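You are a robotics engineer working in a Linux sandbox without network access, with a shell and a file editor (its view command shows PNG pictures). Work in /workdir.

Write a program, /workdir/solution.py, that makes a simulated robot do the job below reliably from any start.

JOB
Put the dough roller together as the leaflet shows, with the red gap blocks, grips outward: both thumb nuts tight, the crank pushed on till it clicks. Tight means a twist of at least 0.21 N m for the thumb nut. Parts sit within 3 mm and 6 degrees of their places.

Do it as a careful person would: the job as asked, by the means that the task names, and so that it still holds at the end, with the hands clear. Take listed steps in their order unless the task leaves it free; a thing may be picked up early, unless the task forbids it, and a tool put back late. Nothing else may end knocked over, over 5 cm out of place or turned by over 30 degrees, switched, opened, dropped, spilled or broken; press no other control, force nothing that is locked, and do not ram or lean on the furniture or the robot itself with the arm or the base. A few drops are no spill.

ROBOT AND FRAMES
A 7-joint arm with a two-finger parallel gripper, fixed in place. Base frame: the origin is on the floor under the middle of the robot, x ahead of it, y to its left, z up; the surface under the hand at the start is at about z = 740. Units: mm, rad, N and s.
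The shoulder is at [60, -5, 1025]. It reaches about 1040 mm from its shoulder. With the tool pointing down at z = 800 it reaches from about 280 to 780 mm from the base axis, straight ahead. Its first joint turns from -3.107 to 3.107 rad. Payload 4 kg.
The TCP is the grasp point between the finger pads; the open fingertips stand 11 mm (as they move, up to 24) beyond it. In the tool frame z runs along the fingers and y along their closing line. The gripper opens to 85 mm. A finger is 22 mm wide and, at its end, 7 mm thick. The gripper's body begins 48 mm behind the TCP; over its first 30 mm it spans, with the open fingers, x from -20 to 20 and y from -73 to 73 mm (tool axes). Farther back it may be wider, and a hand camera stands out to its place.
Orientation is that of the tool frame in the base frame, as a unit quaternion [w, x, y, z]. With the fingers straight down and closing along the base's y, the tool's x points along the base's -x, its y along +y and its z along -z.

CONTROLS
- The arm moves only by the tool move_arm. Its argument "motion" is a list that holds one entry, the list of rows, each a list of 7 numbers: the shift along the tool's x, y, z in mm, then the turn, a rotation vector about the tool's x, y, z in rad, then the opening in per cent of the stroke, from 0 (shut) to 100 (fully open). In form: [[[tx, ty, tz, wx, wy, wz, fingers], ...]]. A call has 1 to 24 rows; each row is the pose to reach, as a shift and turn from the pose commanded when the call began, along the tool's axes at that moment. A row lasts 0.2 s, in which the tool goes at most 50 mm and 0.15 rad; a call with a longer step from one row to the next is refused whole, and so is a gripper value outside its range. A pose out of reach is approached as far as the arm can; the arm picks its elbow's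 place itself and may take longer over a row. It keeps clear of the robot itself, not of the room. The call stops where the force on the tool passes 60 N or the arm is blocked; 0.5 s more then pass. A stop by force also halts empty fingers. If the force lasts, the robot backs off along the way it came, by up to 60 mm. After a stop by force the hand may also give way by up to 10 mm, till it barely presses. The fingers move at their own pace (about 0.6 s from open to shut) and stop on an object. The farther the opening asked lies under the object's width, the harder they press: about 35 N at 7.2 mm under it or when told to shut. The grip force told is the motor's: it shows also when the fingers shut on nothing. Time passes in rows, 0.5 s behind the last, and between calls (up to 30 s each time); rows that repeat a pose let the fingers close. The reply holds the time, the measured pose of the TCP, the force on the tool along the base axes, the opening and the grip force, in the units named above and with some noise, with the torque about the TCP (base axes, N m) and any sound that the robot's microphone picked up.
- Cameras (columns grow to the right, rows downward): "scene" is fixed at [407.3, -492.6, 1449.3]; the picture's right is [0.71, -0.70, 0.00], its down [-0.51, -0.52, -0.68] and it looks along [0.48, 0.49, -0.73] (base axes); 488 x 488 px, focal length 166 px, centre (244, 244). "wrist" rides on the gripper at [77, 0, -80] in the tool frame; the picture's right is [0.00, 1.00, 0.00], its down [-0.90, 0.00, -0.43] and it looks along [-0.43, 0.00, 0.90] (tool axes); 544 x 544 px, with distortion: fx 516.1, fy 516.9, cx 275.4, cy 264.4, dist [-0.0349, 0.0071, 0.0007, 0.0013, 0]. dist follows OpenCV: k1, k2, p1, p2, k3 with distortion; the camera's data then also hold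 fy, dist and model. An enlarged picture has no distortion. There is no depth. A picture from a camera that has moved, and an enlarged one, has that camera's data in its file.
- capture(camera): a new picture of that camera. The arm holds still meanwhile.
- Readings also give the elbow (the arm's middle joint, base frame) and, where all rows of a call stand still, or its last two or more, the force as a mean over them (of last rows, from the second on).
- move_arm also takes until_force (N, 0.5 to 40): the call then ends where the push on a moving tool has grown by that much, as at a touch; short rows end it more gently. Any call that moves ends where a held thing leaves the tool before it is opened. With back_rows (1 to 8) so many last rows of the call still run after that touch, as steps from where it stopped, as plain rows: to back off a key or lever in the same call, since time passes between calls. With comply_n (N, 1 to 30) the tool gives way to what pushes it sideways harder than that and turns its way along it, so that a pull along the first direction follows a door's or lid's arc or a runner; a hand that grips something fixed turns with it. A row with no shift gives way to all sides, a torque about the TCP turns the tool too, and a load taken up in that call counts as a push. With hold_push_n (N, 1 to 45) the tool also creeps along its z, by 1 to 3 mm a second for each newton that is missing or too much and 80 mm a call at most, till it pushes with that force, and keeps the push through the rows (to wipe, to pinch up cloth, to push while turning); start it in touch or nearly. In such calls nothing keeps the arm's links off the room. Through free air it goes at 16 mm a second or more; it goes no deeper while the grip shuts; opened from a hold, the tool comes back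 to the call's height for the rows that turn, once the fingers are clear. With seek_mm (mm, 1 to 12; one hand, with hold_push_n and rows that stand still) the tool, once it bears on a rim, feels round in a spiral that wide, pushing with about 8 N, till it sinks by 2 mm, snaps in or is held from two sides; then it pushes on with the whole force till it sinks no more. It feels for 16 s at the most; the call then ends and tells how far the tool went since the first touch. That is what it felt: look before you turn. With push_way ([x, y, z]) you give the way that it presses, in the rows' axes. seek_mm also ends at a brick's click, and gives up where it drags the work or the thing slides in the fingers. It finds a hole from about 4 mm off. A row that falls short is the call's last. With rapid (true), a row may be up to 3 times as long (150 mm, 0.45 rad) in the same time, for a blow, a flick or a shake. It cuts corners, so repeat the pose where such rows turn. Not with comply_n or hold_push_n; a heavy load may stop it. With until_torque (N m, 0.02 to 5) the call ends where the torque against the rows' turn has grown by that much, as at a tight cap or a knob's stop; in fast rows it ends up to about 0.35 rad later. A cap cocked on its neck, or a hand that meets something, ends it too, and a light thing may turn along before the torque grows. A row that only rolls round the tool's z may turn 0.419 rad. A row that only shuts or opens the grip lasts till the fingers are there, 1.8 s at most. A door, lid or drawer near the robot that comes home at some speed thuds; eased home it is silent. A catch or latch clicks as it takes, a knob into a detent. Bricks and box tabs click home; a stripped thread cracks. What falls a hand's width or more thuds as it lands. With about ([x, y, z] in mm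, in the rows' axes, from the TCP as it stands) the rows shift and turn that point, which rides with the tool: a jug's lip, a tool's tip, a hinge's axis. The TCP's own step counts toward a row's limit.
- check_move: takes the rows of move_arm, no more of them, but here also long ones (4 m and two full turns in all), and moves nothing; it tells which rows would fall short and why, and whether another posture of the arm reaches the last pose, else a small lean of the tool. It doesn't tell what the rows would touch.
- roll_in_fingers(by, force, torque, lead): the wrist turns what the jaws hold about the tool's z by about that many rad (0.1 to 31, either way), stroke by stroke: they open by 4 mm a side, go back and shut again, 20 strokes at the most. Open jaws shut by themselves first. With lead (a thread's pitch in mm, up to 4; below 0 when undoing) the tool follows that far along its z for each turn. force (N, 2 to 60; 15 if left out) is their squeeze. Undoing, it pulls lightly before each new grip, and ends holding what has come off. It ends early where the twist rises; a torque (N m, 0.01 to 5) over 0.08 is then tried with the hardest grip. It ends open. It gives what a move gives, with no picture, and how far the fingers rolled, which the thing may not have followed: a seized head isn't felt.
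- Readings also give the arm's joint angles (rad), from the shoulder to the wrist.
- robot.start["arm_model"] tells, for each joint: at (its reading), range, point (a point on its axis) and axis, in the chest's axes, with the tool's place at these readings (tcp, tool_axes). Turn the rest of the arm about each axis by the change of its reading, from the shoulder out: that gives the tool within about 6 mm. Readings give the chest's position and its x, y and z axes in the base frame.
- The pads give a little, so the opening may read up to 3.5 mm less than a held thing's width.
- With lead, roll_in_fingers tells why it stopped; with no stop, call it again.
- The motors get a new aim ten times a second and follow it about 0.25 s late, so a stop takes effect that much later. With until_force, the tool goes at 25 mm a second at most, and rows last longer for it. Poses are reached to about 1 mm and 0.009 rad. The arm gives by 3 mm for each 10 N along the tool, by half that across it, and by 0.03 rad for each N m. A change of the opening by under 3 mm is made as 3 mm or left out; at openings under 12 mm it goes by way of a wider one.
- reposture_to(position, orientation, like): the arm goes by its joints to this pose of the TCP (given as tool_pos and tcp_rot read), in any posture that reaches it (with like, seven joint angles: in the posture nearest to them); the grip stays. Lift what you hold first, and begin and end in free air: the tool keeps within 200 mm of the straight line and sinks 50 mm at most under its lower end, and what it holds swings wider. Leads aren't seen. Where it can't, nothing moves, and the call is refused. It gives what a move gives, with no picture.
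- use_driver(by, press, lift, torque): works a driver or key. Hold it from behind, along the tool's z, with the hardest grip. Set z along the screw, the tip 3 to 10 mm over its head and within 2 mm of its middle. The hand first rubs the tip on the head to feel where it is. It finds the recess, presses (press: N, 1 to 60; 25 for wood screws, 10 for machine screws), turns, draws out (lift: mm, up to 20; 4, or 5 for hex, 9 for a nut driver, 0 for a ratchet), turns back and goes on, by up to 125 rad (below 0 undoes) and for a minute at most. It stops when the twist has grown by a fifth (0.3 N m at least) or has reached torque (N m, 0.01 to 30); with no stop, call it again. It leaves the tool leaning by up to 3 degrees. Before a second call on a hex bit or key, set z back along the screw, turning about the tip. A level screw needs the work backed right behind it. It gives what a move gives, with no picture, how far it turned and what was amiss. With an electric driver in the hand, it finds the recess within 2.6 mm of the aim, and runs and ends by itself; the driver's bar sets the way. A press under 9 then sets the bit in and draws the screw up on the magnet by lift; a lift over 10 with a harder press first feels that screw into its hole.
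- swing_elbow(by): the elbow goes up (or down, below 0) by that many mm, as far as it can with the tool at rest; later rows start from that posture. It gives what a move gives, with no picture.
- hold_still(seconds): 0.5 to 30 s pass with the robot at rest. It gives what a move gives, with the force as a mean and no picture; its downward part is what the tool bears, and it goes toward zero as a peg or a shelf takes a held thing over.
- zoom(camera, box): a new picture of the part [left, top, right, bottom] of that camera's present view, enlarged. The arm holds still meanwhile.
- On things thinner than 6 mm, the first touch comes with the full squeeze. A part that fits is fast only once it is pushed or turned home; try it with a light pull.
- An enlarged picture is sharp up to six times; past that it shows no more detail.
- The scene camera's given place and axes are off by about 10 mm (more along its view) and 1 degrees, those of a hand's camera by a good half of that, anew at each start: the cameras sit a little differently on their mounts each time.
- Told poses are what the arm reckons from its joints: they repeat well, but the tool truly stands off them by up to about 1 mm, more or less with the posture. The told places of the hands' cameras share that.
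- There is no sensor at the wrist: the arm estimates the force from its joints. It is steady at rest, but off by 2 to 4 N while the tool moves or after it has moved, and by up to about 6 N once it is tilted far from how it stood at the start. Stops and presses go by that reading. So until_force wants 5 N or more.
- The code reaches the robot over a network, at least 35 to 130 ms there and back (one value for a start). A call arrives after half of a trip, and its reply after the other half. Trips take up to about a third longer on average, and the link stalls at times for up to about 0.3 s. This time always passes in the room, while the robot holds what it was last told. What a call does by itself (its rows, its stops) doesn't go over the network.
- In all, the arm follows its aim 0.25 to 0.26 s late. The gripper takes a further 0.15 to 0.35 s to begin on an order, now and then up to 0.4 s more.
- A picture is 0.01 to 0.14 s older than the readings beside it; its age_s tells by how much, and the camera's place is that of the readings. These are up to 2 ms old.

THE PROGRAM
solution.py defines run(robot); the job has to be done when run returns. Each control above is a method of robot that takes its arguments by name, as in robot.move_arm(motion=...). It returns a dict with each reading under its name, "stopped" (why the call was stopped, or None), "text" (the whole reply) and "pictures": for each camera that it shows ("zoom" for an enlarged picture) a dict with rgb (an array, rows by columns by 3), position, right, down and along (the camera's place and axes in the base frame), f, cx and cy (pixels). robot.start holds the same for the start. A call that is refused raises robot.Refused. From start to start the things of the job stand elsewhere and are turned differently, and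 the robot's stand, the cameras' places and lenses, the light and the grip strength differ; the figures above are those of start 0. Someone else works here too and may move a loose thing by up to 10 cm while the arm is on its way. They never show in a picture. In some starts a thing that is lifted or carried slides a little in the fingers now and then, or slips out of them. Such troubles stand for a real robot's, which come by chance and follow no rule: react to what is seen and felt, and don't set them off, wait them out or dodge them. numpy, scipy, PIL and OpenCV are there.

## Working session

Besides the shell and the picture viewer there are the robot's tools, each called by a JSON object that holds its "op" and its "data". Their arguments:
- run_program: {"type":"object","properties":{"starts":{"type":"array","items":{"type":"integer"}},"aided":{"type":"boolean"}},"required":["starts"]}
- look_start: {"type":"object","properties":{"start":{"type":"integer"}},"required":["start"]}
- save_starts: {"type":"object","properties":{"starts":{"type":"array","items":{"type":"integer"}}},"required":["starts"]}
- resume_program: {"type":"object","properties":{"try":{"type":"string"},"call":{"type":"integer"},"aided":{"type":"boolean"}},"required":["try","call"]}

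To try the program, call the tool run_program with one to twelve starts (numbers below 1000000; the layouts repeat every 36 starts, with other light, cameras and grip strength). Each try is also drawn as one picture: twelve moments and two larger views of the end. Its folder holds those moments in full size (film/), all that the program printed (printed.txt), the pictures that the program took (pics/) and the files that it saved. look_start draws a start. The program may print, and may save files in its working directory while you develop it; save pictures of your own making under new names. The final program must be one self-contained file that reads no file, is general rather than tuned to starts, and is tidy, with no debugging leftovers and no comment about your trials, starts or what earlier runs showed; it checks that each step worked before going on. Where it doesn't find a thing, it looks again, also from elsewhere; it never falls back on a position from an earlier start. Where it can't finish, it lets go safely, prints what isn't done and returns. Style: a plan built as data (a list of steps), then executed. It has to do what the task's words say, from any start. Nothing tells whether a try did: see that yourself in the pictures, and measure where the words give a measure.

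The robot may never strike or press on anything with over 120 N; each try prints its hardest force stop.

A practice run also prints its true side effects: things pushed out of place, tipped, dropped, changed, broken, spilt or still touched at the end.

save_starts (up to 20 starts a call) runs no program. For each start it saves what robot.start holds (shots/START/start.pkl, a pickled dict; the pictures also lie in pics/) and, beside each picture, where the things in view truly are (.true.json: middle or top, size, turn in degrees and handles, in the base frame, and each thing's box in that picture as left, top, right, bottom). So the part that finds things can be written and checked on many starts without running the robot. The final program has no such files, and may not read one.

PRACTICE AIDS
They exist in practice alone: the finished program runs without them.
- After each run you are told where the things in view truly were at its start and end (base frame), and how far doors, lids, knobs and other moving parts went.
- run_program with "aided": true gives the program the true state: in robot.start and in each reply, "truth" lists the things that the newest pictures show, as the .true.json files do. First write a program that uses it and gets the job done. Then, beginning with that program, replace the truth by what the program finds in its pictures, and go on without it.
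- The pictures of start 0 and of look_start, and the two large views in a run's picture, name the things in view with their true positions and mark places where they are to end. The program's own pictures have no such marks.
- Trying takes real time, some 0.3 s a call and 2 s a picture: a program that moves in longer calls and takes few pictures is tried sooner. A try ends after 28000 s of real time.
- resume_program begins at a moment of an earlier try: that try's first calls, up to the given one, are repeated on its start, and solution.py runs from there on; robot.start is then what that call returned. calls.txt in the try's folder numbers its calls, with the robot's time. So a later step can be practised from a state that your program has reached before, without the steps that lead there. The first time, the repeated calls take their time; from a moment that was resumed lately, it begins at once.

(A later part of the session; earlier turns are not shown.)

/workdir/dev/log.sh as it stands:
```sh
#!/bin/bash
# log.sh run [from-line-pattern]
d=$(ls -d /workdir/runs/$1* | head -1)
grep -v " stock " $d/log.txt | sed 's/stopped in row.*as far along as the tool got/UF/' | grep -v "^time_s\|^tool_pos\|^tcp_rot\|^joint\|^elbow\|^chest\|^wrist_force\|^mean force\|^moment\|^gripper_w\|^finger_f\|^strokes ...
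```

```bash
cd /workdir; for s in 98 103 105 106 107 133 114 120 115 111 123 121; do echo "== $s: $(cat runs/028_start$s/printed.txt | head -3)"; W=150 dev/log.sh 028_start$s | grep -E "TROUBLE|SLID|CRASH|REFUSED|SOUND|reposture|crank off|follow frame|find again|new hold" | cut -c1-130; done
```

```text
== 98: 
  98   170s c50 reposture 45 [3.4 10.0 4.1 98.5 -1.7 26.5 1.5]
 363   833s c78 SOUND ['heard: snap']
 373   845s c82 crank off 88.92
 388   870s c84 crank off -2.10
== 103: 
 115   186s c64 new hold 3.06
 157   232s c69 in hand 0.65 [-1.0 0.1 -1.1 | 0.2 -1.4 -0.0] or 0.83 SLID [0.0 0.0 -2.8 | 0.1 0.3 -0.0]
 346   834s c86 reposture 45 [2.4 9.8 3.1 98.9 -2.1 26.1 2.3]
 377   872s c90 SOUND ['heard: snap']
 389   887s c94 crank off 1.02
== 105: 
  30    44s c19 reposture 45 [-1.4 10.0 -1.2 98.6 -0.5 26.3 0.7]
 317   792s c81 reposture 45 [0.8 10.0 1.0 98.6 -0.3 26.5 0.4]
 347   827s c84 SOUND ['heard: snap']
 358   839s c88 crank off 89.23
 374   865s c91 crank off -0.16
== 106: 
  77   132s c52 TROUBLE the red block is no longer where it was <601.7 367.7 842.6 yaw156 tilt171>
 110   173s c69 find again red block 0.61 <481.0 389.9 749.1 yaw-33 tilt1>
 113   188s c69 reposture 45 [2.2 9.9 2.9 99.0 -1.6 25.9 1.7]
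 197   301s c81 in hand 0.62 [0.4 0.0 0.5 | 0.1 -0.2 -0.0] or 0.75 SLID [-9.1 0.0 1.0 | 0.1 -24.0 -0.0]
 197   301s c82 new hold 25.03
 202   306s c82 in hand 0.60 [0.4 -0.1 0.7 | -0.4 -0.8 -0.0] or 0.77 SLID [6.2 -0.0 3.9 | -0.1 24.1 -0.0]
 202   306s c82 new hold 3.77
 211   314s c83 in hand 0.45 [-0.1 0.0 -0.2 | 0.1 0.1 -0.0] or 0.68 SLID [-0.8 -0.0 -2.2 | -0.2 -5.5 0.0]
 376   689s c96 in hand 0.60 [0.2 -0.0 0.6 | -0.2 0.8 0.0] or 0.80 SLID [-1.7 -0.1 3.1 | -0.2 0.4 0.0]
 451   959s c105 SOUND ['heard: snap']
 461   971s c109 crank off 86.50
 477   999s c112 crank off -1.73
== 107: 
  22    34s c8 reposture 45 [1.9 9.9 2.5 98.5 -1.7 26.8 1.7]
  52    98s c41 TROUBLE the steel roller didn't come along <709.9 -349.9 802.2 yaw-90 tilt170>
 113   178s c49 in hand 0.81 [-0.5 0.1 -0.4 | -0.4 -0.3 0.3] or 0.89 SLID [-1.8 0.0 -0.7 | -0.5 3.4 0.3]
 161   233s c58 reposture 45 [1.1 9.9 1.2 98.8 -0.1 26.2 0.1]
 398   687s c90 in hand 0.62 [-0.2 -0.1 -0.3 | -0.2 0.1 -0.1] or 0.73 SLID [-1.2 -0.1 -1.1 | -0.2 -6.1 -0.0]
 398   687s c91 new hold 5.41
 501   979s c102 in hand 0.47 [-0.8 0.3 -0.6 | 0.4 0.6 0.7] or 0.57 SLID [-3.5 0.2 5.7 | 0.2 5.4 0.5]
 501   979s c102 new hold 2.08
 506   984s c103 in hand 0.60 [0.0 0.0 -0.1 | 0.0 -0.1 0.0] or 0.68 SLID [0.7 0.0 -5.2 | 0.1 -6.7 0.1]
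 506   984s c103 new hold 4.77
 514   991s c104 SOUND ['heard: snap']
 524  1001s c107 crank off -0.85
== 133: 
  88   150s c48 in hand 0.81 [-1.2 0.1 -0.0 | 0.5 -0.5 0.0] or 0.90 SLID [-2.3 0.2 2.3 | 0.6 -1.4 0.0]
 417   946s c111 SOUND ['heard: snap']
 427   955s c114 crank off -0.72
== 114: 
  55   107s c51 in hand 0.51 [-1.7 -0.2 0.0 | 0.0 -1.9 -0.5] or 0.69 SLID [-3.1 -0.1 7.7 | -0.0 1.0 -0.3]
  55   107s c51 new hold 2.95
  87   143s c55 TROUBLE the hand met something on its way to the red block <595.9 108.2 816.5 yaw24 tilt153>
 121   183s c80 find again red block 0.74 <593.5 105.5 750.4 yaw22 tilt90>
 150   238s c84 reposture 45 [-1.1 10.0 -1.1 98.7 0.5 26.1 -0.4]
 184   283s c108 find again red block 0.76 <371.6 319.8 749.0 yaw-85 tilt87>
 440   968s c134 TROUBLE stopped in row 5: the held thing left the tool <552.1 -178.5 940.1 yaw-13 tilt179>
 483  1038s c159 TROUBLE stopped in row 10: the held thing left the tool <415.0 -428.6 866.0 yaw-17 tilt179>
 519  1100s c215 find again feed table 0.73 <400.7 -302.3 747.9 yaw43 tilt67>
 522  1132s c215 reposture 45 [-0.2 9.9 0.2 98.9 -1.2 25.9 1.3]
 563  1185s c221 reposture 45 [3.0 10.1 3.7 98.3 -1.7 27.0 1.7]
 589  1217s c225 SOUND ['heard: snap']
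 599  1227s c229 crank off 90.01
 613  1250s c232 crank off -0.99
== 120: 
 286   577s c66 in hand 0.64 [0.4 0.1 0.8 | 0.2 1.0 -0.0] or 0.82 SLID [1.1 0.1 1.1 | 0.1 5.1 0.0]
 286   577s c66 new hold 3.08
 357   835s c75 in hand 0.69 [0.4 -0.0 0.2 | -0.1 -2.1 0.1] or 0.84 SLID [-4.8 -0.0 1.8 | -0.4 -6.6 -0.1]
 357   835s c75 new hold 5.37
 447   941s c90 TROUBLE the crank didn't come along <584.7 190.7 798.7 yaw-90 tilt169>
 479   980s c96 SOUND ['heard: snap']
 489   992s c100 crank off 102.36
 503  1020s c103 crank off 0.98
== 115: 
  54    97s c45 in hand 0.38 [-1.8 -0.0 0.9 | 0.0 -1.4 -0.4] or 0.84 SLID [-3.7 -0.2 3.9 | -0.0 -0.1 -0.3]
  54    97s c45 new hold 2.64
  82   126s c50 TROUBLE the red block is no longer where it was <598.4 87.9 821.7 yaw68 tilt177>
 116   166s c74 find again red block 0.79 <656.4 78.2 750.1 yaw-25 tilt89>
 136   205s c77 TROUBLE stopped in row 16: the held thing left the tool <351.1 324.9 796.9 yaw-29 tilt180>
 173   249s c103 find again red block 0.68 <426.0 264.1 748.7 yaw-100 tilt89>
 359   671s c122 TROUBLE the thumb nut didn't come along <784.6 169.2 788.6 yaw11 tilt176>
 384   697s c123 in hand 0.58 [0.0 -0.0 -0.5 | -0.0 -0.8 0.0] or 0.81 SLID [3.0 -0.0 -4.1 | -0.1 0.2 -0.0]
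 384   697s c123 new hold 12.60
 426   922s c129 TROUBLE stopped in row 10: the held thing left the tool <483.2 -184.7 873.4 yaw-92 tilt166>
 497  1031s c167 TROUBLE the crank didn't come along <576.3 243.2 798.3 yaw-90 tilt180>
 517  1054s c169 TROUBLE the crank didn't come along <580.5 241.9 799.7 yaw-90 tilt175>
 578  1115s c174 TROUBLE the crank doesn't go in <455.7 -100.5 818.1 yaw-1 tilt178>
 611  1154s c177 SOUND ['heard: snap']
 621  1164s c181 crank off 90.33
 638  1198s c186 crank off 1.51
== 111: 
  22    39s c12 reposture 45 [1.5 9.9 2.0 98.7 -1.2 26.4 1.0]
 124   199s c55 in hand 0.56 [-0.2 0.1 -0.4 | 0.6 0.1 -0.0] or 0.69 SLID [9.0 -0.0 -6.9 | -0.1 11.9 -0.0]
 124   199s c55 new hold None
 124   199s c55 TROUBLE the red block can't be brought to its place <718.0 48.1 903.8 yaw-3 tilt179>
 315   620s c73 TROUBLE the fingers missed the thumb nut <440.8 355.2 822.1 yaw11 tilt178>
 348   650s c79 find again thumb nut 0.73 <392.2 310.0 740.1 yaw127 tilt3>
 444   968s c91 SOUND ['heard: snap']
 455   980s c95 crank off -1.20
== 123: 
 123   201s c82 in hand 0.67 [-0.6 0.1 -0.5 | 0.6 0.5 0.0] or 0.84 SLID [-2.8 0.2 -1.2 | 0.6 -5.4 -0.0]
 123   201s c82 new hold 28.86
 265   541s c95 in hand 0.56 [-0.9 0.2 -0.4 | 0.3 0.7 0.0] or 0.69 SLID [-7.3 0.1 1.0 | 0.2 -17.9 0.0]
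 265   541s c95 new hold 5.59
 376   869s c107 SOUND ['heard: snap']
 386   880s c111 crank off -0.01
== 121: 
  22    38s c11 reposture 45 [3.8 9.9 4.8 98.7 -3.2 26.5 3.2]
 361   845s c107 SOUND ['heard: snap']
 371   856s c110 crank off 88.49
 386   880s c113 crank off 0.14
```

```bash
cd /workdir; ls runs/028_start114 | grep -v "^ov\|^state"; ls runs/028_start114/film; for s in 98 103 105 106 107 133 114 120 115 111 123 121; do echo "== $s"; grep "roll_in_fingers" runs/028_start$s/replies.txt | sed -E 's/.*(stopped[^|]*)\|.*(fingers rolled[^|]*).*/\1 \2/; s/.*(fingers rolled[^|]*).*(stopped[^|]*).*/\1 \2/' | cut -c1-140 | grep -i "torque" ; done
```

```text
calls.txt
film
film.png
hand.pkl
log.txt
pics
printed.txt
replies.txt
solution.py
views.pkl
00_0s.png
01_28s.png
02_93s.png
03_124s.png
04_172s.png
05_220s.png
06_314s.png
07_389s.png
08_484s.png
09_719s.png
10_1100s.png
11_1250s.png
== 98
257 roll_in_fingers {'by': 31, 'force': 20, 'torque': 0.36, 'lead': 1.25} time_s: 428.4 | tool_pos: [620.4, -120.1, 904.2] | tcp_rot: [-0.00
258 roll_in_fingers {'by': 31, 'force': 20, 'torque': 0.36, 'lead': 1.25} time_s: 500.6 | tool_pos: [620.4, -120.2, 901.0] | tcp_rot: [-0.00
fingers rolled: 5.603  stopped: the twist at the wrist rose to the torque asked for
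293 roll_in_fingers {'by': 31, 'force': 20, 'torque': 0.36, 'lead': 1.25} time_s: 639.0 | tool_pos: [636.2, 34.0, 902.9] | tcp_rot: [-0.001,
294 roll_in_fingers {'by': 31, 'force': 20, 'torque': 0.36, 'lead': 1.25} time_s: 698.7 | tool_pos: [635.8, 34.0, 901.2] | tcp_rot: [0.003, 
fingers rolled: 8.762  stopped: the twist at the wrist rose to the torque asked for
== 103
265 roll_in_fingers {'by': 31, 'force': 20, 'torque': 0.36, 'lead': 1.25} time_s: 422.8 | tool_pos: [665.5, -132.7, 903.5] | tcp_rot: [0.001
266 roll_in_fingers {'by': 31, 'force': 20, 'torque': 0.36, 'lead': 1.25} time_s: 494.7 | tool_pos: [664.7, -132.8, 901.6] | tcp_rot: [-0.00
fingers rolled: 5.166  stopped: the twist at the wrist rose to the torque asked for
303 roll_in_fingers {'by': 31, 'force': 20, 'torque': 0.36, 'lead': 1.25} time_s: 634.9 | tool_pos: [692.0, 20.1, 906.0] | tcp_rot: [0.006, 
304 roll_in_fingers {'by': 31, 'force': 20, 'torque': 0.36, 'lead': 1.25} time_s: 694.6 | tool_pos: [691.8, 20.4, 903.4] | tcp_rot: [0.009, 
305 roll_in_fingers {'by': 31, 'force': 20, 'torque': 0.36, 'lead': 1.25} time_s: 761.5 | tool_pos: [691.6, 21.0, 901.7] | tcp_rot: [-0.002,
fingers rolled: 0.035  stopped: the twist at the wrist rose to the torque asked for
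== 105
239 roll_in_fingers {'by': 31, 'force': 20, 'torque': 0.36, 'lead': 1.25} time_s: 392.0 | tool_pos: [512.3, -116.8, 904.6] | tcp_rot: [0.001
240 roll_in_fingers {'by': 31, 'force': 20, 'torque': 0.36, 'lead': 1.25} time_s: 452.9 | tool_pos: [512.3, -116.0, 903.7] | tcp_rot: [0.001
fingers rolled: 9.652  stopped: the twist at the wrist rose to the torque asked for
275 roll_in_fingers {'by': 31, 'force': 20, 'torque': 0.36, 'lead': 1.25} time_s: 616.6 | tool_pos: [667.8, -118.0, 902.6] | tcp_rot: [0.009
276 roll_in_fingers {'by': 31, 'force': 20, 'torque': 0.36, 'lead': 1.25} time_s: 688.9 | tool_pos: [667.1, -118.1, 900.1] | tcp_rot: [0.008
fingers rolled: 7.4  stopped: the twist at the wrist rose to the torque asked for
== 106
314 roll_in_fingers {'by': 31, 'force': 20, 'torque': 0.36, 'lead': 1.25} time_s: 503.8 | tool_pos: [563.3, 189.2, 903.6] | tcp_rot: [-0.004
315 roll_in_fingers {'by': 31, 'force': 20, 'torque': 0.36, 'lead': 1.25} time_s: 577.1 | tool_pos: [563.9, 189.0, 902.0] | tcp_rot: [-0.005
fingers rolled: 5.515  stopped: the twist at the wrist rose to the torque asked for
381 roll_in_fingers {'by': 31, 'force': 20, 'torque': 0.36, 'lead': 1.25} time_s: 760.5 | tool_pos: [685.6, 93.3, 903.1] | tcp_rot: [0.005, 
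382 roll_in_fingers {'by': 31, 'force': 20, 'torque': 0.36, 'lead': 1.25} time_s: 820.1 | tool_pos: [685.5, 94.0, 901.7] | tcp_rot: [0.01, -
fingers rolled: 8.762  stopped: the twist at the wrist rose to the torque asked for
== 107
365 roll_in_fingers {'by': 31, 'force': 20, 'torque': 0.36, 'lead': 1.25} time_s: 543.5 | tool_pos: [582.2, -148.2, 902.2] | tcp_rot: [-0.00
366 roll_in_fingers {'by': 31, 'force': 20, 'torque': 0.36, 'lead': 1.25} time_s: 615.8 | tool_pos: [582.2, -148.7, 899.5] | tcp_rot: [0.002
fingers rolled: 5.166  stopped: the twist at the wrist rose to the torque asked for
432 roll_in_fingers {'by': 31, 'force': 20, 'torque': 0.36, 'lead': 1.25} time_s: 785.9 | tool_pos: [614.3, 3.2, 901.9] | tcp_rot: [-0.002, 
433 roll_in_fingers {'by': 31, 'force': 20, 'torque': 0.36, 'lead': 1.25} time_s: 858.2 | tool_pos: [615.3, 3.3, 899.4] | tcp_rot: [0.004, 0
fingers rolled: 5.166  stopped: the twist at the wrist rose to the torque asked for
== 133
281 roll_in_fingers {'by': 31, 'force': 20, 'torque': 0.36, 'lead': 1.25} time_s: 453.5 | tool_pos: [652.0, -128.7, 903.6] | tcp_rot: [0.004
282 roll_in_fingers {'by': 31, 'force': 20, 'torque': 0.36, 'lead': 1.25} time_s: 513.4 | tool_pos: [652.3, -128.4, 901.1] | tcp_rot: [0.001
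fingers rolled: 9.634  stopped: the twist at the wrist rose to the torque asked for
347 roll_in_fingers {'by': 31, 'force': 20, 'torque': 0.36, 'lead': 1.25} time_s: 716.1 | tool_pos: [725.2, 9.2, 902.2] | tcp_rot: [0.006, -
348 roll_in_fingers {'by': 31, 'force': 20, 'torque': 0.36, 'lead': 1.25} time_s: 788.6 | tool_pos: [724.0, 8.8, 899.5] | tcp_rot: [0.001, -
fingers rolled: 6.336  stopped: the twist at the wrist rose to the torque asked for
== 114
347 roll_in_fingers {'by': 31, 'force': 20, 'torque': 0.36, 'lead': 1.25} time_s: 568.1 | tool_pos: [604.3, -153.7, 902.3] | tcp_rot: [0.001
348 roll_in_fingers {'by': 31, 'force': 20, 'torque': 0.36, 'lead': 1.25} time_s: 627.9 | tool_pos: [604.8, -154.5, 900.0] | tcp_rot: [0.003
fingers rolled: 8.762  stopped: the twist at the wrist rose to the torque asked for
409 roll_in_fingers {'by': 31, 'force': 20, 'torque': 0.36, 'lead': 1.25} time_s: 813.4 | tool_pos: [653.1, -7.4, 902.7] | tcp_rot: [0.002, 
410 roll_in_fingers {'by': 31, 'force': 20, 'torque': 0.36, 'lead': 1.25} time_s: 885.4 | tool_pos: [652.7, -7.0, 900.9] | tcp_rot: [0.003, 
fingers rolled: 6.493  stopped: the twist at the wrist rose to the torque asked for
== 120
253 roll_in_fingers {'by': 31, 'force': 20, 'torque': 0.36, 'lead': 1.25} time_s: 413.3 | tool_pos: [689.3, -148.7, 899.3] | tcp_rot: [0.002
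254 roll_in_fingers {'by': 31, 'force': 20, 'torque': 0.36, 'lead': 1.25} time_s: 488.0 | tool_pos: [688.9, -149.1, 898.5] | tcp_rot: [-0.00
fingers rolled: 10.681  stopped: the twist at the wrist rose to the torque asked for
296 roll_in_fingers {'by': 31, 'force': 20, 'torque': 0.36, 'lead': 1.25} time_s: 649.5 | tool_pos: [719.2, 3.7, 902.6] | tcp_rot: [-0.006, 
297 roll_in_fingers {'by': 31, 'force': 20, 'torque': 0.36, 'lead': 1.25} time_s: 721.5 | tool_pos: [719.2, 3.4, 898.6] | tcp_rot: [-0.006, 
fingers rolled: 5.62  stopped: the twist at the wrist rose to the torque asked for
== 115
331 roll_in_fingers {'by': 31, 'force': 20, 'torque': 0.36, 'lead': 1.25} time_s: 515.8 | tool_pos: [527.5, -47.2, 902.4] | tcp_rot: [-0.003
332 roll_in_fingers {'by': 31, 'force': 20, 'torque': 0.36, 'lead': 1.25} time_s: 576.5 | tool_pos: [527.5, -46.8, 900.5] | tcp_rot: [0.0, 0
fingers rolled: 10.332  stopped: the twist at the wrist rose to the torque asked for
395 roll_in_fingers {'by': 31, 'force': 20, 'torque': 0.36, 'lead': 1.25} time_s: 775.2 | tool_pos: [675.7, -91.8, 900.6] | tcp_rot: [0.003,
396 roll_in_fingers {'by': 31, 'force': 20, 'torque': 0.36, 'lead': 1.25} time_s: 834.6 | tool_pos: [675.4, -91.8, 899.1] | tcp_rot: [-0.002
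fingers rolled: 7.4  stopped: the twist at the wrist rose to the torque asked for
== 111
259 roll_in_fingers {'by': 31, 'force': 20, 'torque': 0.36, 'lead': 1.25} time_s: 432.3 | tool_pos: [542.5, 76.3, 901.4] | tcp_rot: [-0.001,
260 roll_in_fingers {'by': 31, 'force': 20, 'torque': 0.36, 'lead': 1.25} time_s: 491.8 | tool_pos: [542.8, 76.2, 899.8] | tcp_rot: [0.001, 
fingers rolled: 10.088  stopped: the twist at the wrist rose to the torque asked for
373 roll_in_fingers {'by': 31, 'force': 20, 'torque': 0.36, 'lead': 1.25} time_s: 746.6 | tool_pos: [690.4, 28.9, 902.0] | tcp_rot: [0.001, 
374 roll_in_fingers {'by': 31, 'force': 20, 'torque': 0.36, 'lead': 1.25} time_s: 807.7 | tool_pos: [690.0, 29.1, 901.9] | tcp_rot: [0.005, 
fingers rolled: 10.786  stopped: the twist at the wrist rose to the torque asked for
== 123
231 roll_in_fingers {'by': 31, 'force': 20, 'torque': 0.36, 'lead': 1.25} time_s: 389.1 | tool_pos: [670.4, -1.7, 900.9] | tcp_rot: [-0.002,
232 roll_in_fingers {'by': 31, 'force': 20, 'torque': 0.36, 'lead': 1.25} time_s: 460.8 | tool_pos: [670.4, -1.9, 898.8] | tcp_rot: [-0.002,
fingers rolled: 5.166  stopped: the twist at the wrist rose to the torque asked for
301 roll_in_fingers {'by': 31, 'force': 20, 'torque': 0.36, 'lead': 1.25} time_s: 642.5 | tool_pos: [771.9, -120.3, 900.8] | tcp_rot: [0.008
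302 roll_in_fingers {'by': 31, 'force': 20, 'torque': 0.36, 'lead': 1.25} time_s: 715.7 | tool_pos: [770.1, -120.3, 900.2] | tcp_rot: [0.025
fingers rolled: 12.933  stopped: the twist at the wrist rose to the torque asked for
== 121
256 roll_in_fingers {'by': 31, 'force': 20, 'torque': 0.36, 'lead': 1.25} time_s: 403.6 | tool_pos: [593.6, 113.5, 903.5] | tcp_rot: [-0.007
257 roll_in_fingers {'by': 31, 'force': 20, 'torque': 0.36, 'lead': 1.25} time_s: 463.6 | tool_pos: [593.0, 113.0, 902.0] | tcp_rot: [-0.009
fingers rolled: 9.721  stopped: the twist at the wrist rose to the torque asked for
292 roll_in_fingers {'by': 31, 'force': 20, 'torque': 0.36, 'lead': 1.25} time_s: 630.5 | tool_pos: [562.0, 265.4, 902.6] | tcp_rot: [-0.007
293 roll_in_fingers {'by': 31, 'force': 20, 'torque': 0.36, 'lead': 1.25} time_s: 702.4 | tool_pos: [561.7, 265.2, 901.1] | tcp_rot: [-0.004
fingers rolled: 5.62  stopped: the twist at the wrist rose to the torque asked for
```

```bash
cd /workdir; W=170 dev/log.sh 028_start114 | grep -v "frame 0\.\|before grasp\|lifted\|stock" | awk '$1>=60' | cut -c1-175 | head -90; grep -n "def run_views" -A14 dev/data.py
```

```text
  60   110s c51 in hand 0.70 [0.6 -0.2 -0.2 | -0.0 0.3 -0.2] or 0.69
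  62   115s c51 fed in -1.56 [4.3 -2.4 -2.2] None
  71   124s c52 at seat? steel roller 0.73 0.14 0.57
  71   124s c52 STEP red gap block into its slot, grip outward, crank side 
  77   130s c54 inspect red block 0.79 <542.5 107.5 750.4 yaw23 tilt91>
  80   130s c55 plan red block site 34 width 16.90 cost 28.71 14.51 11.57 lean 27.28 60.00 roll 10.70 97.80 early 2 open 34.90 34.90 tries 0 26 chain 2
  87   143s c55 TROUBLE the hand met something on its way to the red block <595.9 108.2 816.5 yaw24 tilt153>
  94   149s c67 inspect red block 0.08 <565.3 99.5 749.8 yaw-162 tilt91>
 121   183s c80 find again red block 0.74 <593.5 105.5 750.4 yaw22 tilt90>
 127   202s c82 inspect red block 0.78 <593.4 106.0 749.5 yaw24 tilt89>
 130   202s c83 plan red block site 34 width 16.90 cost 28.71 10.02 11.57 lean 27.13 60.00 roll 10.37 97.80 early 2 open 34.90 34.90 tries 0 33 chain 2
 137   215s c83 gripped 17.30 32.60 [0.6 0.5 3.6] [-0.2 0.2 -0.1 | -0.1 0.1 -0.3]
 143   223s c84 in hand 0.79 [-0.7 -0.0 -0.5 | -0.1 0.5 0.0] or 0.75
 144   225s c84 fed in 9.11 [-2.4 1.0 1.2] stopped in row 5: the arm was blocked (upper arm on something outside); the commanded pose is now the measured one
 149   234s c84 twisted [-42.8 18.4 -55.6 97.7 38.0 30.9 73.4]
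 150   238s c84 reposture 45 [-1.1 10.0 -1.1 98.7 0.5 26.1 -0.4]
 156   246s c95 inspect red block 0.44 <398.7 329.0 755.7 yaw-10 tilt89>
 184   283s c108 find again red block 0.76 <371.6 319.8 749.0 yaw-85 tilt87>
 190   304s c109 inspect red block 0.82 <370.9 320.3 750.3 yaw-85 tilt90>
 193   304s c110 plan red block site 1 width 32.00 cost 14.86 15.47 23.09 lean 45.78 44.88 roll 150.91 -158.05 early 20 open 50.00 50.00 tries 0 8 chain 1
 201   320s c110 gripped 32.40 32.70 [-0.5 1.7 3.6] [0.0 0.8 0.7 | 0.4 -0.1 -0.1]
 209   336s c111 in hand 0.27 [-0.0 -0.6 0.2 | -1.3 0.1 0.2] or 0.24
 211   340s c111 fed in 0.12 [1.1 -0.2 -0.6] None
 220   351s c112 at seat? red block 0.78 -0.99 0.72
 220   351s c112 STEP red gap block into its slot, grip outward, other side 
 226   357s c114 inspect red block 0.77 <660.3 153.9 750.3 yaw-92 tilt0>
 229   357s c115 plan red block site 1 width 14 cost 0.00 3.89 4.22 lean 10.06 10.08 roll -99.85 79.73 early 0 open 32 32 tries 0 17 chain 1
 236   368s c115 gripped 13.90 33.00 [-0.2 -0.6 0.0] [-0.0 -0.5 -0.3 | 0.2 -0.1 -0.1]
 243   378s c115 in hand 0.78 [-0.8 -0.1 -0.5 | -0.5 0.9 0.1] or 0.79
 245   383s c115 fed in 0.99 [-0.4 2.0 4.5] None
 255   395s c116 at seat? red block 0.78 -0.28 0.74
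 255   395s c116 STEP wooden roller into the slots 
 261   402s c117 inspect wooden roller 0.68 <638.1 -363.9 766.3 yaw92 tilt0>
 264   402s c118 plan wooden roller site 1 width 36 cost 0.50 4.90 2.32 lean 7.61 7.96 roll -52.90 -80.29 early 0 open 54 54 tries 0 11 chain 1
 271   415s c118 gripped 35.50 33.10 [-1.2 -1.0 -0.2] [0.5 -0.0 0.3 | -0.2 -0.0 0.1]
 277   421s c119 in hand 0.83 [-0.0 -0.4 -1.7 | -0.0 0.4 -0.1] or 0.87
 279   424s c119 fed in -0.28 [-0.7 1.2 3.7] None
 288   434s c119 at seat? wooden roller 0.76 0.08 0.62
 288   434s c119 STEP bridge onto the studs 
 294   440s c120 inspect bridge 0.78 <521.3 249.7 765.2 yaw-92 tilt0>
 297   440s c121 plan bridge site 1 width 13.80 cost 0.00 3.00 3.08 lean 0.13 0.09 roll 59.07 -84.73 early 0 open 31.80 31.80 tries 0 12 chain 1
 304   453s c121 gripped 13.90 32.80 [0.6 -1.2 0.4] [0.3 -0.1 0.5 | 0.0 0.2 -0.2]
 311   462s c122 in hand 0.83 [1.1 -0.5 0.0 | -0.6 0.1 -0.3] or 0.81
 313   466s c122 fed in -0.36 [-1.1 0.3 4.9] None
 322   475s c122 at seat? bridge 0.76 0.08 0.41
 322   475s c122 STEP thumb nut tight on its stud, crank side 
 328   482s c123 inspect thumb nut 0.78 <693.2 201.5 750.0 yaw-159 tilt0>
 331   482s c124 plan thumb nut site 1 width 29.50 cost 0.00 4.59 3.52 lean 0.47 0.12 roll 23.50 22.96 early 0 open 47.50 47.50 tries 0 4 chain 1
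 338   494s c124 gripped 30.00 33.30 [-0.6 0.2 0.1] [0.3 0.2 -0.9 | 0.0 -0.2 0.0]
 344   501s c125 in hand 0.81 [-0.0 0.1 -0.1 | 0.1 -0.5 0.0] or 0.81
 346   504s c125 fed in 7.13 [-1.1 -0.9 0.2] UF
 347   568s c125 rolled 4.93 0.92 time_s: 568.1
hardest press of base, trunk or arm so far: 71 N
stops so far: 1
fingers rolled: 16.232
 348   628s c125 rolled 2.62 0.49 time_s: 627.9
hardest press of base, trunk or arm so far: 71 N
stops so far: 1
fingers rolled: 12.566
 349   681s c125 rolled 1.23 0.51 time_s: 681.2
hardest press of base, trunk or arm so far: 71 N
stops so far: 1
fingers rolled: 8.762
stopped: the twist at the wrist rose to the torque asked for
 358   692s c125 at seat? thumb nut 0.80 0.13 0.83
 358   692s c125 STEP thumb nut tight on its stud, other side 
 364   699s c126 inspect thumb nut 0.86 <772.5 174.5 740.1 yaw27 tilt0>
 367   699s c127 plan thumb nut site 2 width 29.50 cost 17.00 4.67 2.25 lean 9.96 10.00 roll -8.45 -47.30 early 2 open 47.50 47.50 tries 0 16 chain 2
 374   710s c127 gripped 29.50 33.40 [-0.2 -1.0 1.1] [-0.3 -0.1 -0.4 | 0.0 -0.0 0.2]
 380   717s c127 in hand 0.81 [0.0 -0.0 0.0 | -0.0 0.0 -0.0] or 0.81
 381   719s c127 fed in -2.23 [0.8 -1.1 -0.1] UF
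 390   728s c128 inspect thumb nut 0.82 <438.0 353.2 739.7 yaw15 tilt1>
 393   728s c129 plan thumb nut site 1 width 29.50 cost 0.00 5.15 3.58 lean 1.37 0.13 roll -27.51 7.74 early 0 open 47.50 47.50 tries 0 4 chain 1
 400   740s c129 gripped 30.00 32.40 [0.7 -0.3 1.5] [0.2 -0.3 0.5 | 0.1 -0.1 -0.2]
 406   747s c129 in hand 0.83 [-0.3 -0.1 -0.2 | -0.1 0.4 0.0] or 0.76
 408   750s c129 fed in 6.45 [0.3 0.9 1.6] UF
 409   813s c129 rolled 4.25 0.72 time_s: 813.4
hardest press of base, trunk or arm so far: 71 N
stops so far: 1
fingers rolled: 15.882
 410   885s c129 rolled 2.45 0.36 time_s: 885.4
hardest press of base, trunk or arm so far: 71 N
stops so far: 1
fingers rolled: 15.708
 411   935s c130 rolled 1.75 0.41 time_s: 935.4
hardest press of base, trunk or arm so far: 71 N
stops so far: 1
fingers rolled: 6.493
stopped: the twist at the wrist rose to the torque asked for
 420   946s c130 at seat? thumb nut 0.80 -0.04 0.35
30:def run_views(G,run):
31-    d=glob.glob(f'/workdir/runs/{run}*')[0]; L=pickle.load(open(d+'/views.pkl','rb'))
32-    for e in L: e['pic']['rgb']=cv2.imdecode(e['pic']['rgb'],1)
33-    cam=G['Camera'](L[0]['pic'],L[0]['tool']); st=sorted(glob.glob(d+'/state*.pkl'))
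34-    if st:
35-        s=pickle.load(open(st[0],'rb')); cam.mount[:]=s['mount']; cam.table[:]=s['table']; cam.on_tool,cam.f,cam.centre,cam.size=s['cam']
36-    return {e['call']:G['View'](e['pic'],cam,e['tool'],e['opening']) for e in L},cam,[pickle.load(open(f,'rb')) for f in st]
```

View /workdir/runs/028_start114/film.png

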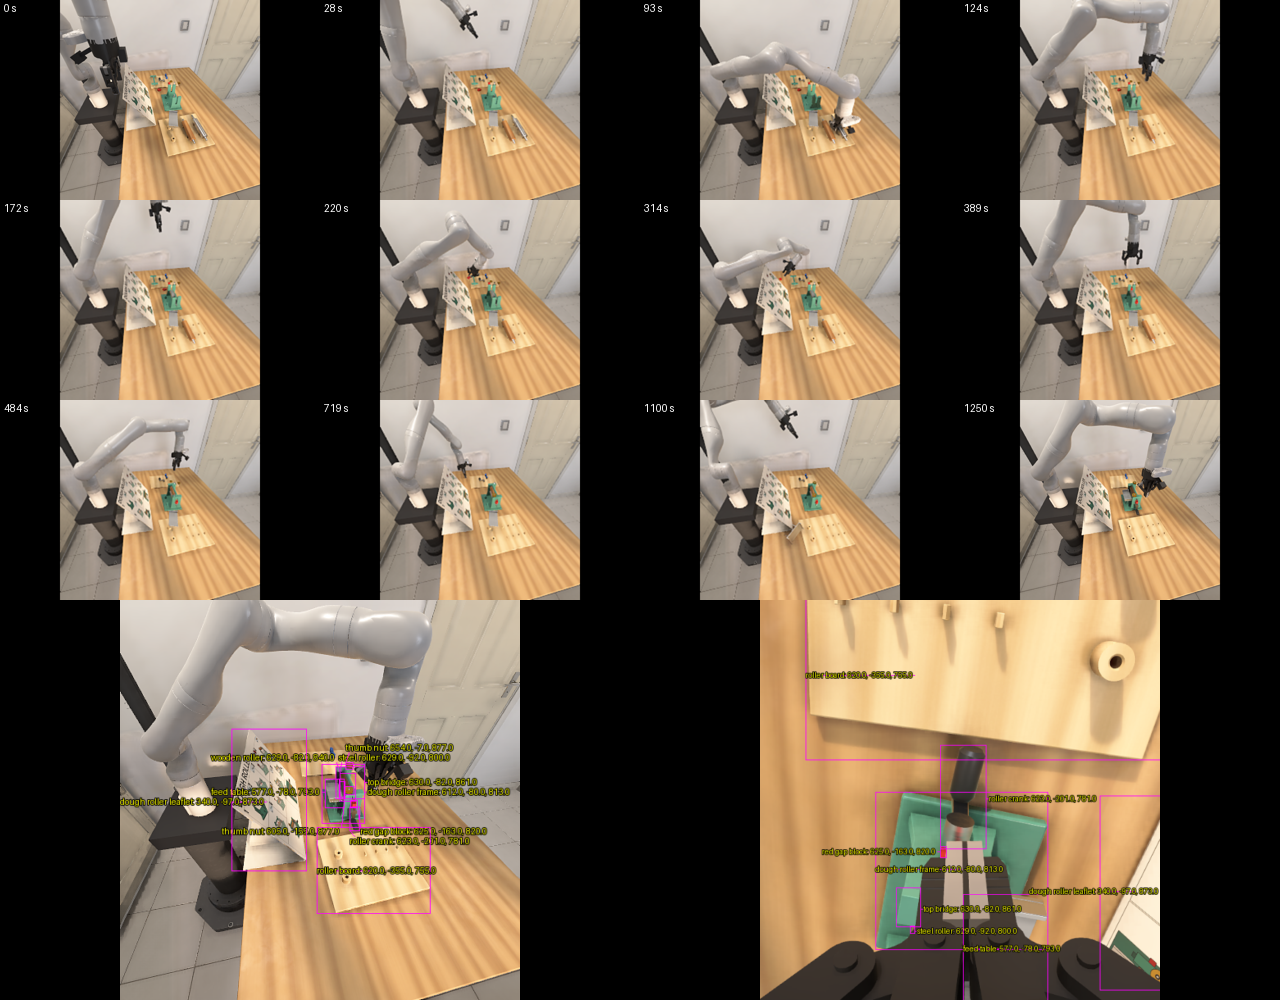

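```bash
cd /workdir; for d in runs/02[0-48]_*; do p=$(grep -o "hardest press[^|]*" $d/replies.txt | tail -1); b=$(grep -c "was blocked" $d/replies.txt); [ -n "$p" -o "$b" != 0 ] && { echo "$d $p blocked=$b"; grep -m1 "hardest press" $d/replies.txt | sed -E 's/tcp_rot.*joint angles/ja/; s/\| joints allow[^|]*//; s/\| chest position.*chest axes[^|]*//' | cut -c1-420; }; done; awk '$1>=139 && $1<=146' runs/028_start114/replies.txt | sed -E 's/tcp_rot.*joint angles/ja/; s/\| joints allow[^|]*//; s/\| chest position.*chest axes[^|]*//' | cut -c1-330; grep -n "LEAFLET" src/b_parts.py
```

```text
runs/028_start103 hardest press of base, trunk or arm so far: 58 N blocked=0
107 move_arm {'until_force': 9} time_s: 172.7 | tool_pos: [382.2, 328.2, 782.8] | ja: [-0.401, 1.456, -0.939, 1.717, -0.178, 0.735, 2.124] | elbow: [441.2, -169.9, 1078.0] | the upper arm leant on something, up to 58 N | hardest press of base, trunk or arm so far: 58 N
runs/028_start114 hardest press of base, trunk or arm so far: 71 N  blocked=1
142 move_arm {} time_s: 222.9 | tool_pos: [379.7, 339.7, 804.9] | ja: [-0.468, 1.421, -1.141, 1.923, 0.3, 0.433, 1.518] | elbow: [427.0, -194.9, 1092.9] | the upper arm leant on something, up to 53 N | hardest press of base, trunk or arm so far: 53 N
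139 check_move {} every row is in reach
140 move_arm {} time_s: 217.2 | tool_pos: [622.4, 98.1, 800.0] | ja: [0.169, 1.285, -0.257, 0.531, 0.323, 1.812, 0.101] | elbow: [457.9, 63.0, 1144.8] 
141 move_arm {} time_s: 220.2 | tool_pos: [488.7, 231.5, 833.4] | ja: [-0.216, 1.044, -0.787, 1.389, 0.101, 1.161, 0.789] | elbow: [411.1, -85.0, 1240.9] 
142 move_arm {} time_s: 222.9 | tool_pos: [379.7, 339.7, 804.9] | ja: [-0.468, 1.421, -1.141, 1.923, 0.3, 0.433, 1.518] | elbow: [427.0, -194.9, 1092.9] | the upper arm leant on something, up to 53 N | hardest press of base, trunk or arm so far: 53 N
143 zoom {'camera': 'wrist', 'box': [0.0, 0.0, 544.0, 544.0]} 
144 move_arm {'until_force': 7} time_s: 224.8 | tool_pos: [385.3, 335.8, 793.6] | ja: [-0.461, 1.421, -1.122, 1.911, 0.318, 0.433, 1.525] | elbow: [428.2, -192.9, 1092.9] | the upper arm leant on something, up to 71 N | hardest press of base, trunk or arm so far: 71 N | stops so far: 1 | stopped in row 5: the arm was blocked (up
145 move_arm {} time_s: 226.3 | tool_pos: [385.2, 336.2, 793.7] | ja: [-0.463, 1.424, -1.124, 1.909, 0.318, 0.433, 1.529] | elbow: [427.8, -192.9, 1092.0] | the upper arm leant on something, up to 54 N | hardest press of base, trunk or arm so far: 71 N | stops so far: 1
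146 move_arm {} time_s: 227.7 | tool_pos: [399.3, 292.8, 818.8] | ja: [-0.576, 1.395, -1.175, 1.89, 0.3, 0.574, 1.548] | elbow: [402.0, -232.9, 1104.2] | the upper arm leant on something, up to 54 N | hardest press of base, trunk or arm so far: 71 N | stops so far: 1
70:LEAFLET = leaflet_shape()
```

```bash
cd /workdir; sed -n 80,236p src/a_geom.py; grep -n "LEAFLET =" -B2 -A6 src/b_parts.py
```

```text
# ---------------------------------------------------------------- shapes from convex solids

# edges: rows of start, end and the normals of the two faces; rods: rows of start, end, radius
Solid = namedtuple("Solid", "planes corners edges rods")
AXES = {"x": np.array([Y, Z, X]), "y": np.array([Z, X, Y]), "z": np.eye(3)}


def prism(outline, axis, lo, hi):
    """A convex outline (anticlockwise, in the two axes that follow `axis`) drawn from lo to hi."""
    u, v, w = AXES[axis]
    ring = np.array([a * u + b * v for a, b in outline])
    ahead = np.roll(ring, -1, 0)
    normals = unit(np.cross(ahead - ring, w))
    edges = []
    for i, (a, b, n) in enumerate(zip(ring, ahead, normals)):
        edges += [(a + lo * w, b + lo * w, n, -w), (a + hi * w, b + hi * w, n, w),
                  (a + lo * w, a + hi * w, n, normals[i - 1])]
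    planes = np.vstack([np.c_[normals, (normals * ring).sum(1)], [*w, hi], [*-w, -lo]])
    return Solid(planes, np.vstack([ring + lo * w, ring + hi * w]), edges, [])


def hull(points):
    points = np.array(points, np.float32)
    return cv2.convexHull(points)[:, 0].astype(float)


def box(x0, x1, y0, y1, z0, z1):
    (x0, x1), (y0, y1) = sorted((x0, x1)), sorted((y0, y1))
    return prism([(x0, y0), (x1, y0), (x1, y1), (x0, y1)], "z", z0, z1)


def circle(axis, centre, radius, level, n1, n2, count=48):
    """Edges round `axis`; n1 and n2 are the faces' normals as (radial, axial)."""
    u, v, w = AXES[axis]
    middle = centre[0] * u + centre[1] * v + level * w
    count = int(np.clip(radius * 3, 16, count))
    half = np.pi / count
    edges = []
    for a in np.arange(count) * 2 * half:
        out = np.cos(a) * u + np.sin(a) * v
        side = np.cross(w, out) * radius * half
        at = middle + radius * out
        edges.append((at - side, at + side, n1[0] * out + n1[1] * w, n2[0] * out + n2[1] * w))
    return edges


def rod(axis, centre, radius, lo, hi, bevel=(0, 0), bore=0):
    """A cylinder with bevelled ends; a bore shows as a circle on both of them."""
    u, v, w = AXES[axis]
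    middle = centre[0] * u + centre[1] * v
    a = np.arange(12) * np.pi / 6
    out = np.outer(np.cos(a), u) + np.outer(np.sin(a), v)
    planes = [np.c_[out, out @ middle + radius * np.cos(np.pi / 12)], [*w, hi], [*-w, -lo]]
    edges, corners = [], []
    for level, sign, cut in ((lo, -1, bevel[0]), (hi, 1, bevel[1])):
        corners += [middle + out * radius + (level - sign * cut) * w, middle + out * (radius - cut) + level * w]
        slope = unit([1, sign]) if cut else (1, 0)
        edges += circle(axis, centre, radius - cut, level, slope, (0, sign))
        if cut:
            edges += circle(axis, centre, radius, level - sign * cut, (1, 0), slope)
            normals = unit(out + sign * w)
            planes.append(np.c_[normals, (normals * corners[-1]).sum(1) - 0.04 * radius])
        if bore:
            edges += circle(axis, centre, bore, level, (0, sign), (0, sign))
    limb = (middle + (lo + bevel[0]) * w, middle + (hi - bevel[1]) * w, radius)
    return Solid(np.vstack(planes), np.vstack(corners), edges, [limb])


class Shape:
    """A union of convex solids, with points along its edges every `spacing` mm."""

    def __init__(self, spacing, *solids):
        self.solids = solids
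        self.planes = np.vstack([s.planes for s in solids])
        self.first_plane = np.cumsum([0] + [len(s.planes) for s in solids[:-1]])
        self.corners = np.vstack([s.corners for s in solids])
        self.low, self.high = self.corners.min(0), self.corners.max(0)
        self.middle = (self.low + self.high) / 2
        self.radius = np.linalg.norm(self.corners - self.middle, axis=1).max()

        def along(a, b):
            count = max(1, int(np.linalg.norm(b - a) / spacing + 0.377))
            return [(a + (b - a) * (k + 0.5) / count, unit(b - a)) for k in range(count)]

        marks = np.array([(p, t, n1, n2) for s in solids for a, b, n1, n2 in s.edges for p, t in along(a, b)])
        point, _, n1, n2 = marks.transpose(1, 0, 2)
        keep = self.distance(point) > -0.1
        for top, side in ((n1, n2), (n2, n1)):
            beyond = point + 0.5 * unit(side - top * (side * top).sum(1, keepdims=True))
            flush = (self.distance(beyond - 0.2 * top) < 0) & (self.distance(beyond + 0.2 * top) > 0)
            keep &= ~flush | ((top * side).sum(1) > 0.99)
        self.marks = marks[keep]
        self.limbs = np.array([(*p, *t, r) for s in solids for a, b, r in s.rods for p, t in along(a, b)]).reshape(-1, 7)
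        centre, axis, radius = self.limbs[:, :3], self.limbs[:, 3:6], self.limbs[:, 6:]
        u, v = np.roll(axis, 1, 1) * radius, np.roll(axis, 2, 1) * radius
        flanks = [centre + np.cos(a) * u + np.sin(a) * v for a in np.arange(8) * np.pi / 4]
        self.skin = np.vstack([self.corners, self.marks[:, 0], *flanks])

    def distance(self, points):
        """A lower bound of each point's distance from the shape; below 0 inside."""
        heights = points @ self.planes[:, :3].T - self.planes[:, 3]
        return np.maximum.reduceat(heights, self.first_plane, axis=1).min(1)

    def hides(self, eye, points, grow):
        """Which points the shape, grown by `grow` mm, hides from the eye."""
        room = self.planes[:, 3] + grow - self.planes[:, :3] @ eye
        rate = (points - eye) @ self.planes[:, :3].T
        rate[np.abs(rate) < 1e-9] = 1e-9
        reach = room / rate
        enter = np.maximum.reduceat(np.where(rate < 0, reach, 0), self.first_plane, axis=1)
        leave = np.minimum.reduceat(np.where(rate > 0, reach, 1), self.first_plane, axis=1)
        return (np.maximum(enter, 0) < np.minimum(leave, 1)).any(1)

    @cached_property
    def core(self):
        """A few points spread through the shape's inside."""
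        points = np.random.default_rng(0).uniform(self.low, self.high, (900, 3))
        return points[self.distance(points) < 0][:32]

    def outline(self, eye, coarse=False):
        """Edge points that show from the eye, their tangents, and which of them bound the shape."""
        point, tangent, n1, n2 = self.marks.transpose(1, 0, 2)
        sight = unit(eye - point)
        f1, f2 = (n1 * sight).sum(1), (n2 * sight).sum(1)
        bounds = np.minimum(f1, f2) <= 0
        show = np.maximum(f1, f2) > 0.03
        points, tangents, bounding = [point[show]], [tangent[show]], [bounds[show]]
        centre, axis, radius = self.limbs[:, :3], self.limbs[:, 3:6], self.limbs[:, 6:]
        out = eye - centre
        out -= axis * (out * axis).sum(1, keepdims=True)
        ratio = radius / np.maximum(np.linalg.norm(out, axis=1, keepdims=True), 1.01 * radius)
        for sign in (-1, 1):
            points.append(centre + radius * (ratio * unit(out) + sign * np.sqrt(1 - ratio ** 2) * np.cross(axis, unit(out))))
            tangents.append(axis)
            bounding.append(np.ones(len(axis), bool))
        every = sum(map(len, points)) // 110 + 1 if coarse else 1
        points, tangents, bounding = (np.concatenate(a)[::every] for a in (points, tangents, bounding))
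        free = ~self.hides(eye, points, -0.15)
        return points[free], tangents[free], bounding[free]


def clearance(a, Ta, b, Tb, far=15):
    """About how far two shapes are apart, up to `far` mm; below 0 where they overlap."""
    if np.linalg.norm(apply(Ta, a.middle) - apply(Tb, b.middle)) > a.radius + b.radius + far:
        return far
    least = far
    for shape, other, T in ((a, b, inv(Ta) @ Tb), (b, a, inv(Tb) @ Ta)):
        points = apply(T, other.skin)
        points = points[((points > shape.low - least) & (points < shape.high + least)).all(1)]
        if len(points):
            least = min(least, shape.distance(points).min())
    return least


def lowest(shape, T):
    return apply(T, shape.corners)[:, 2].min()
68-FEED = feed_shape()
69-CRANK = Shape(2, rod("x", (0, 0), 11, -22, 0, bore=7), box(-6.4, 0, 0, 42.8, -5.9, 5.9), rod("x", (37, 0), 10.7, 0, 45, (3.3, 2.2)))
70:LEAFLET = leaflet_shape()
71-BOARD_SHAPE = Shape(5, box(-115, 115, -140, 140, 0, 10))
72-CRADLES = Shape(3, *(rod("z", (side * 40, 84), 13, 10, 30) for side in SIDES),
73-                *(box(x - 5.5, x + 5.5, y - 3, y + 3, 10, 22) for x in (-45, 25) for y in (-113, -75, -38, 0)))
74-STEEL_CRADLE = (-10, -94, 28)
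75-
76-STROKE = 85.0
```

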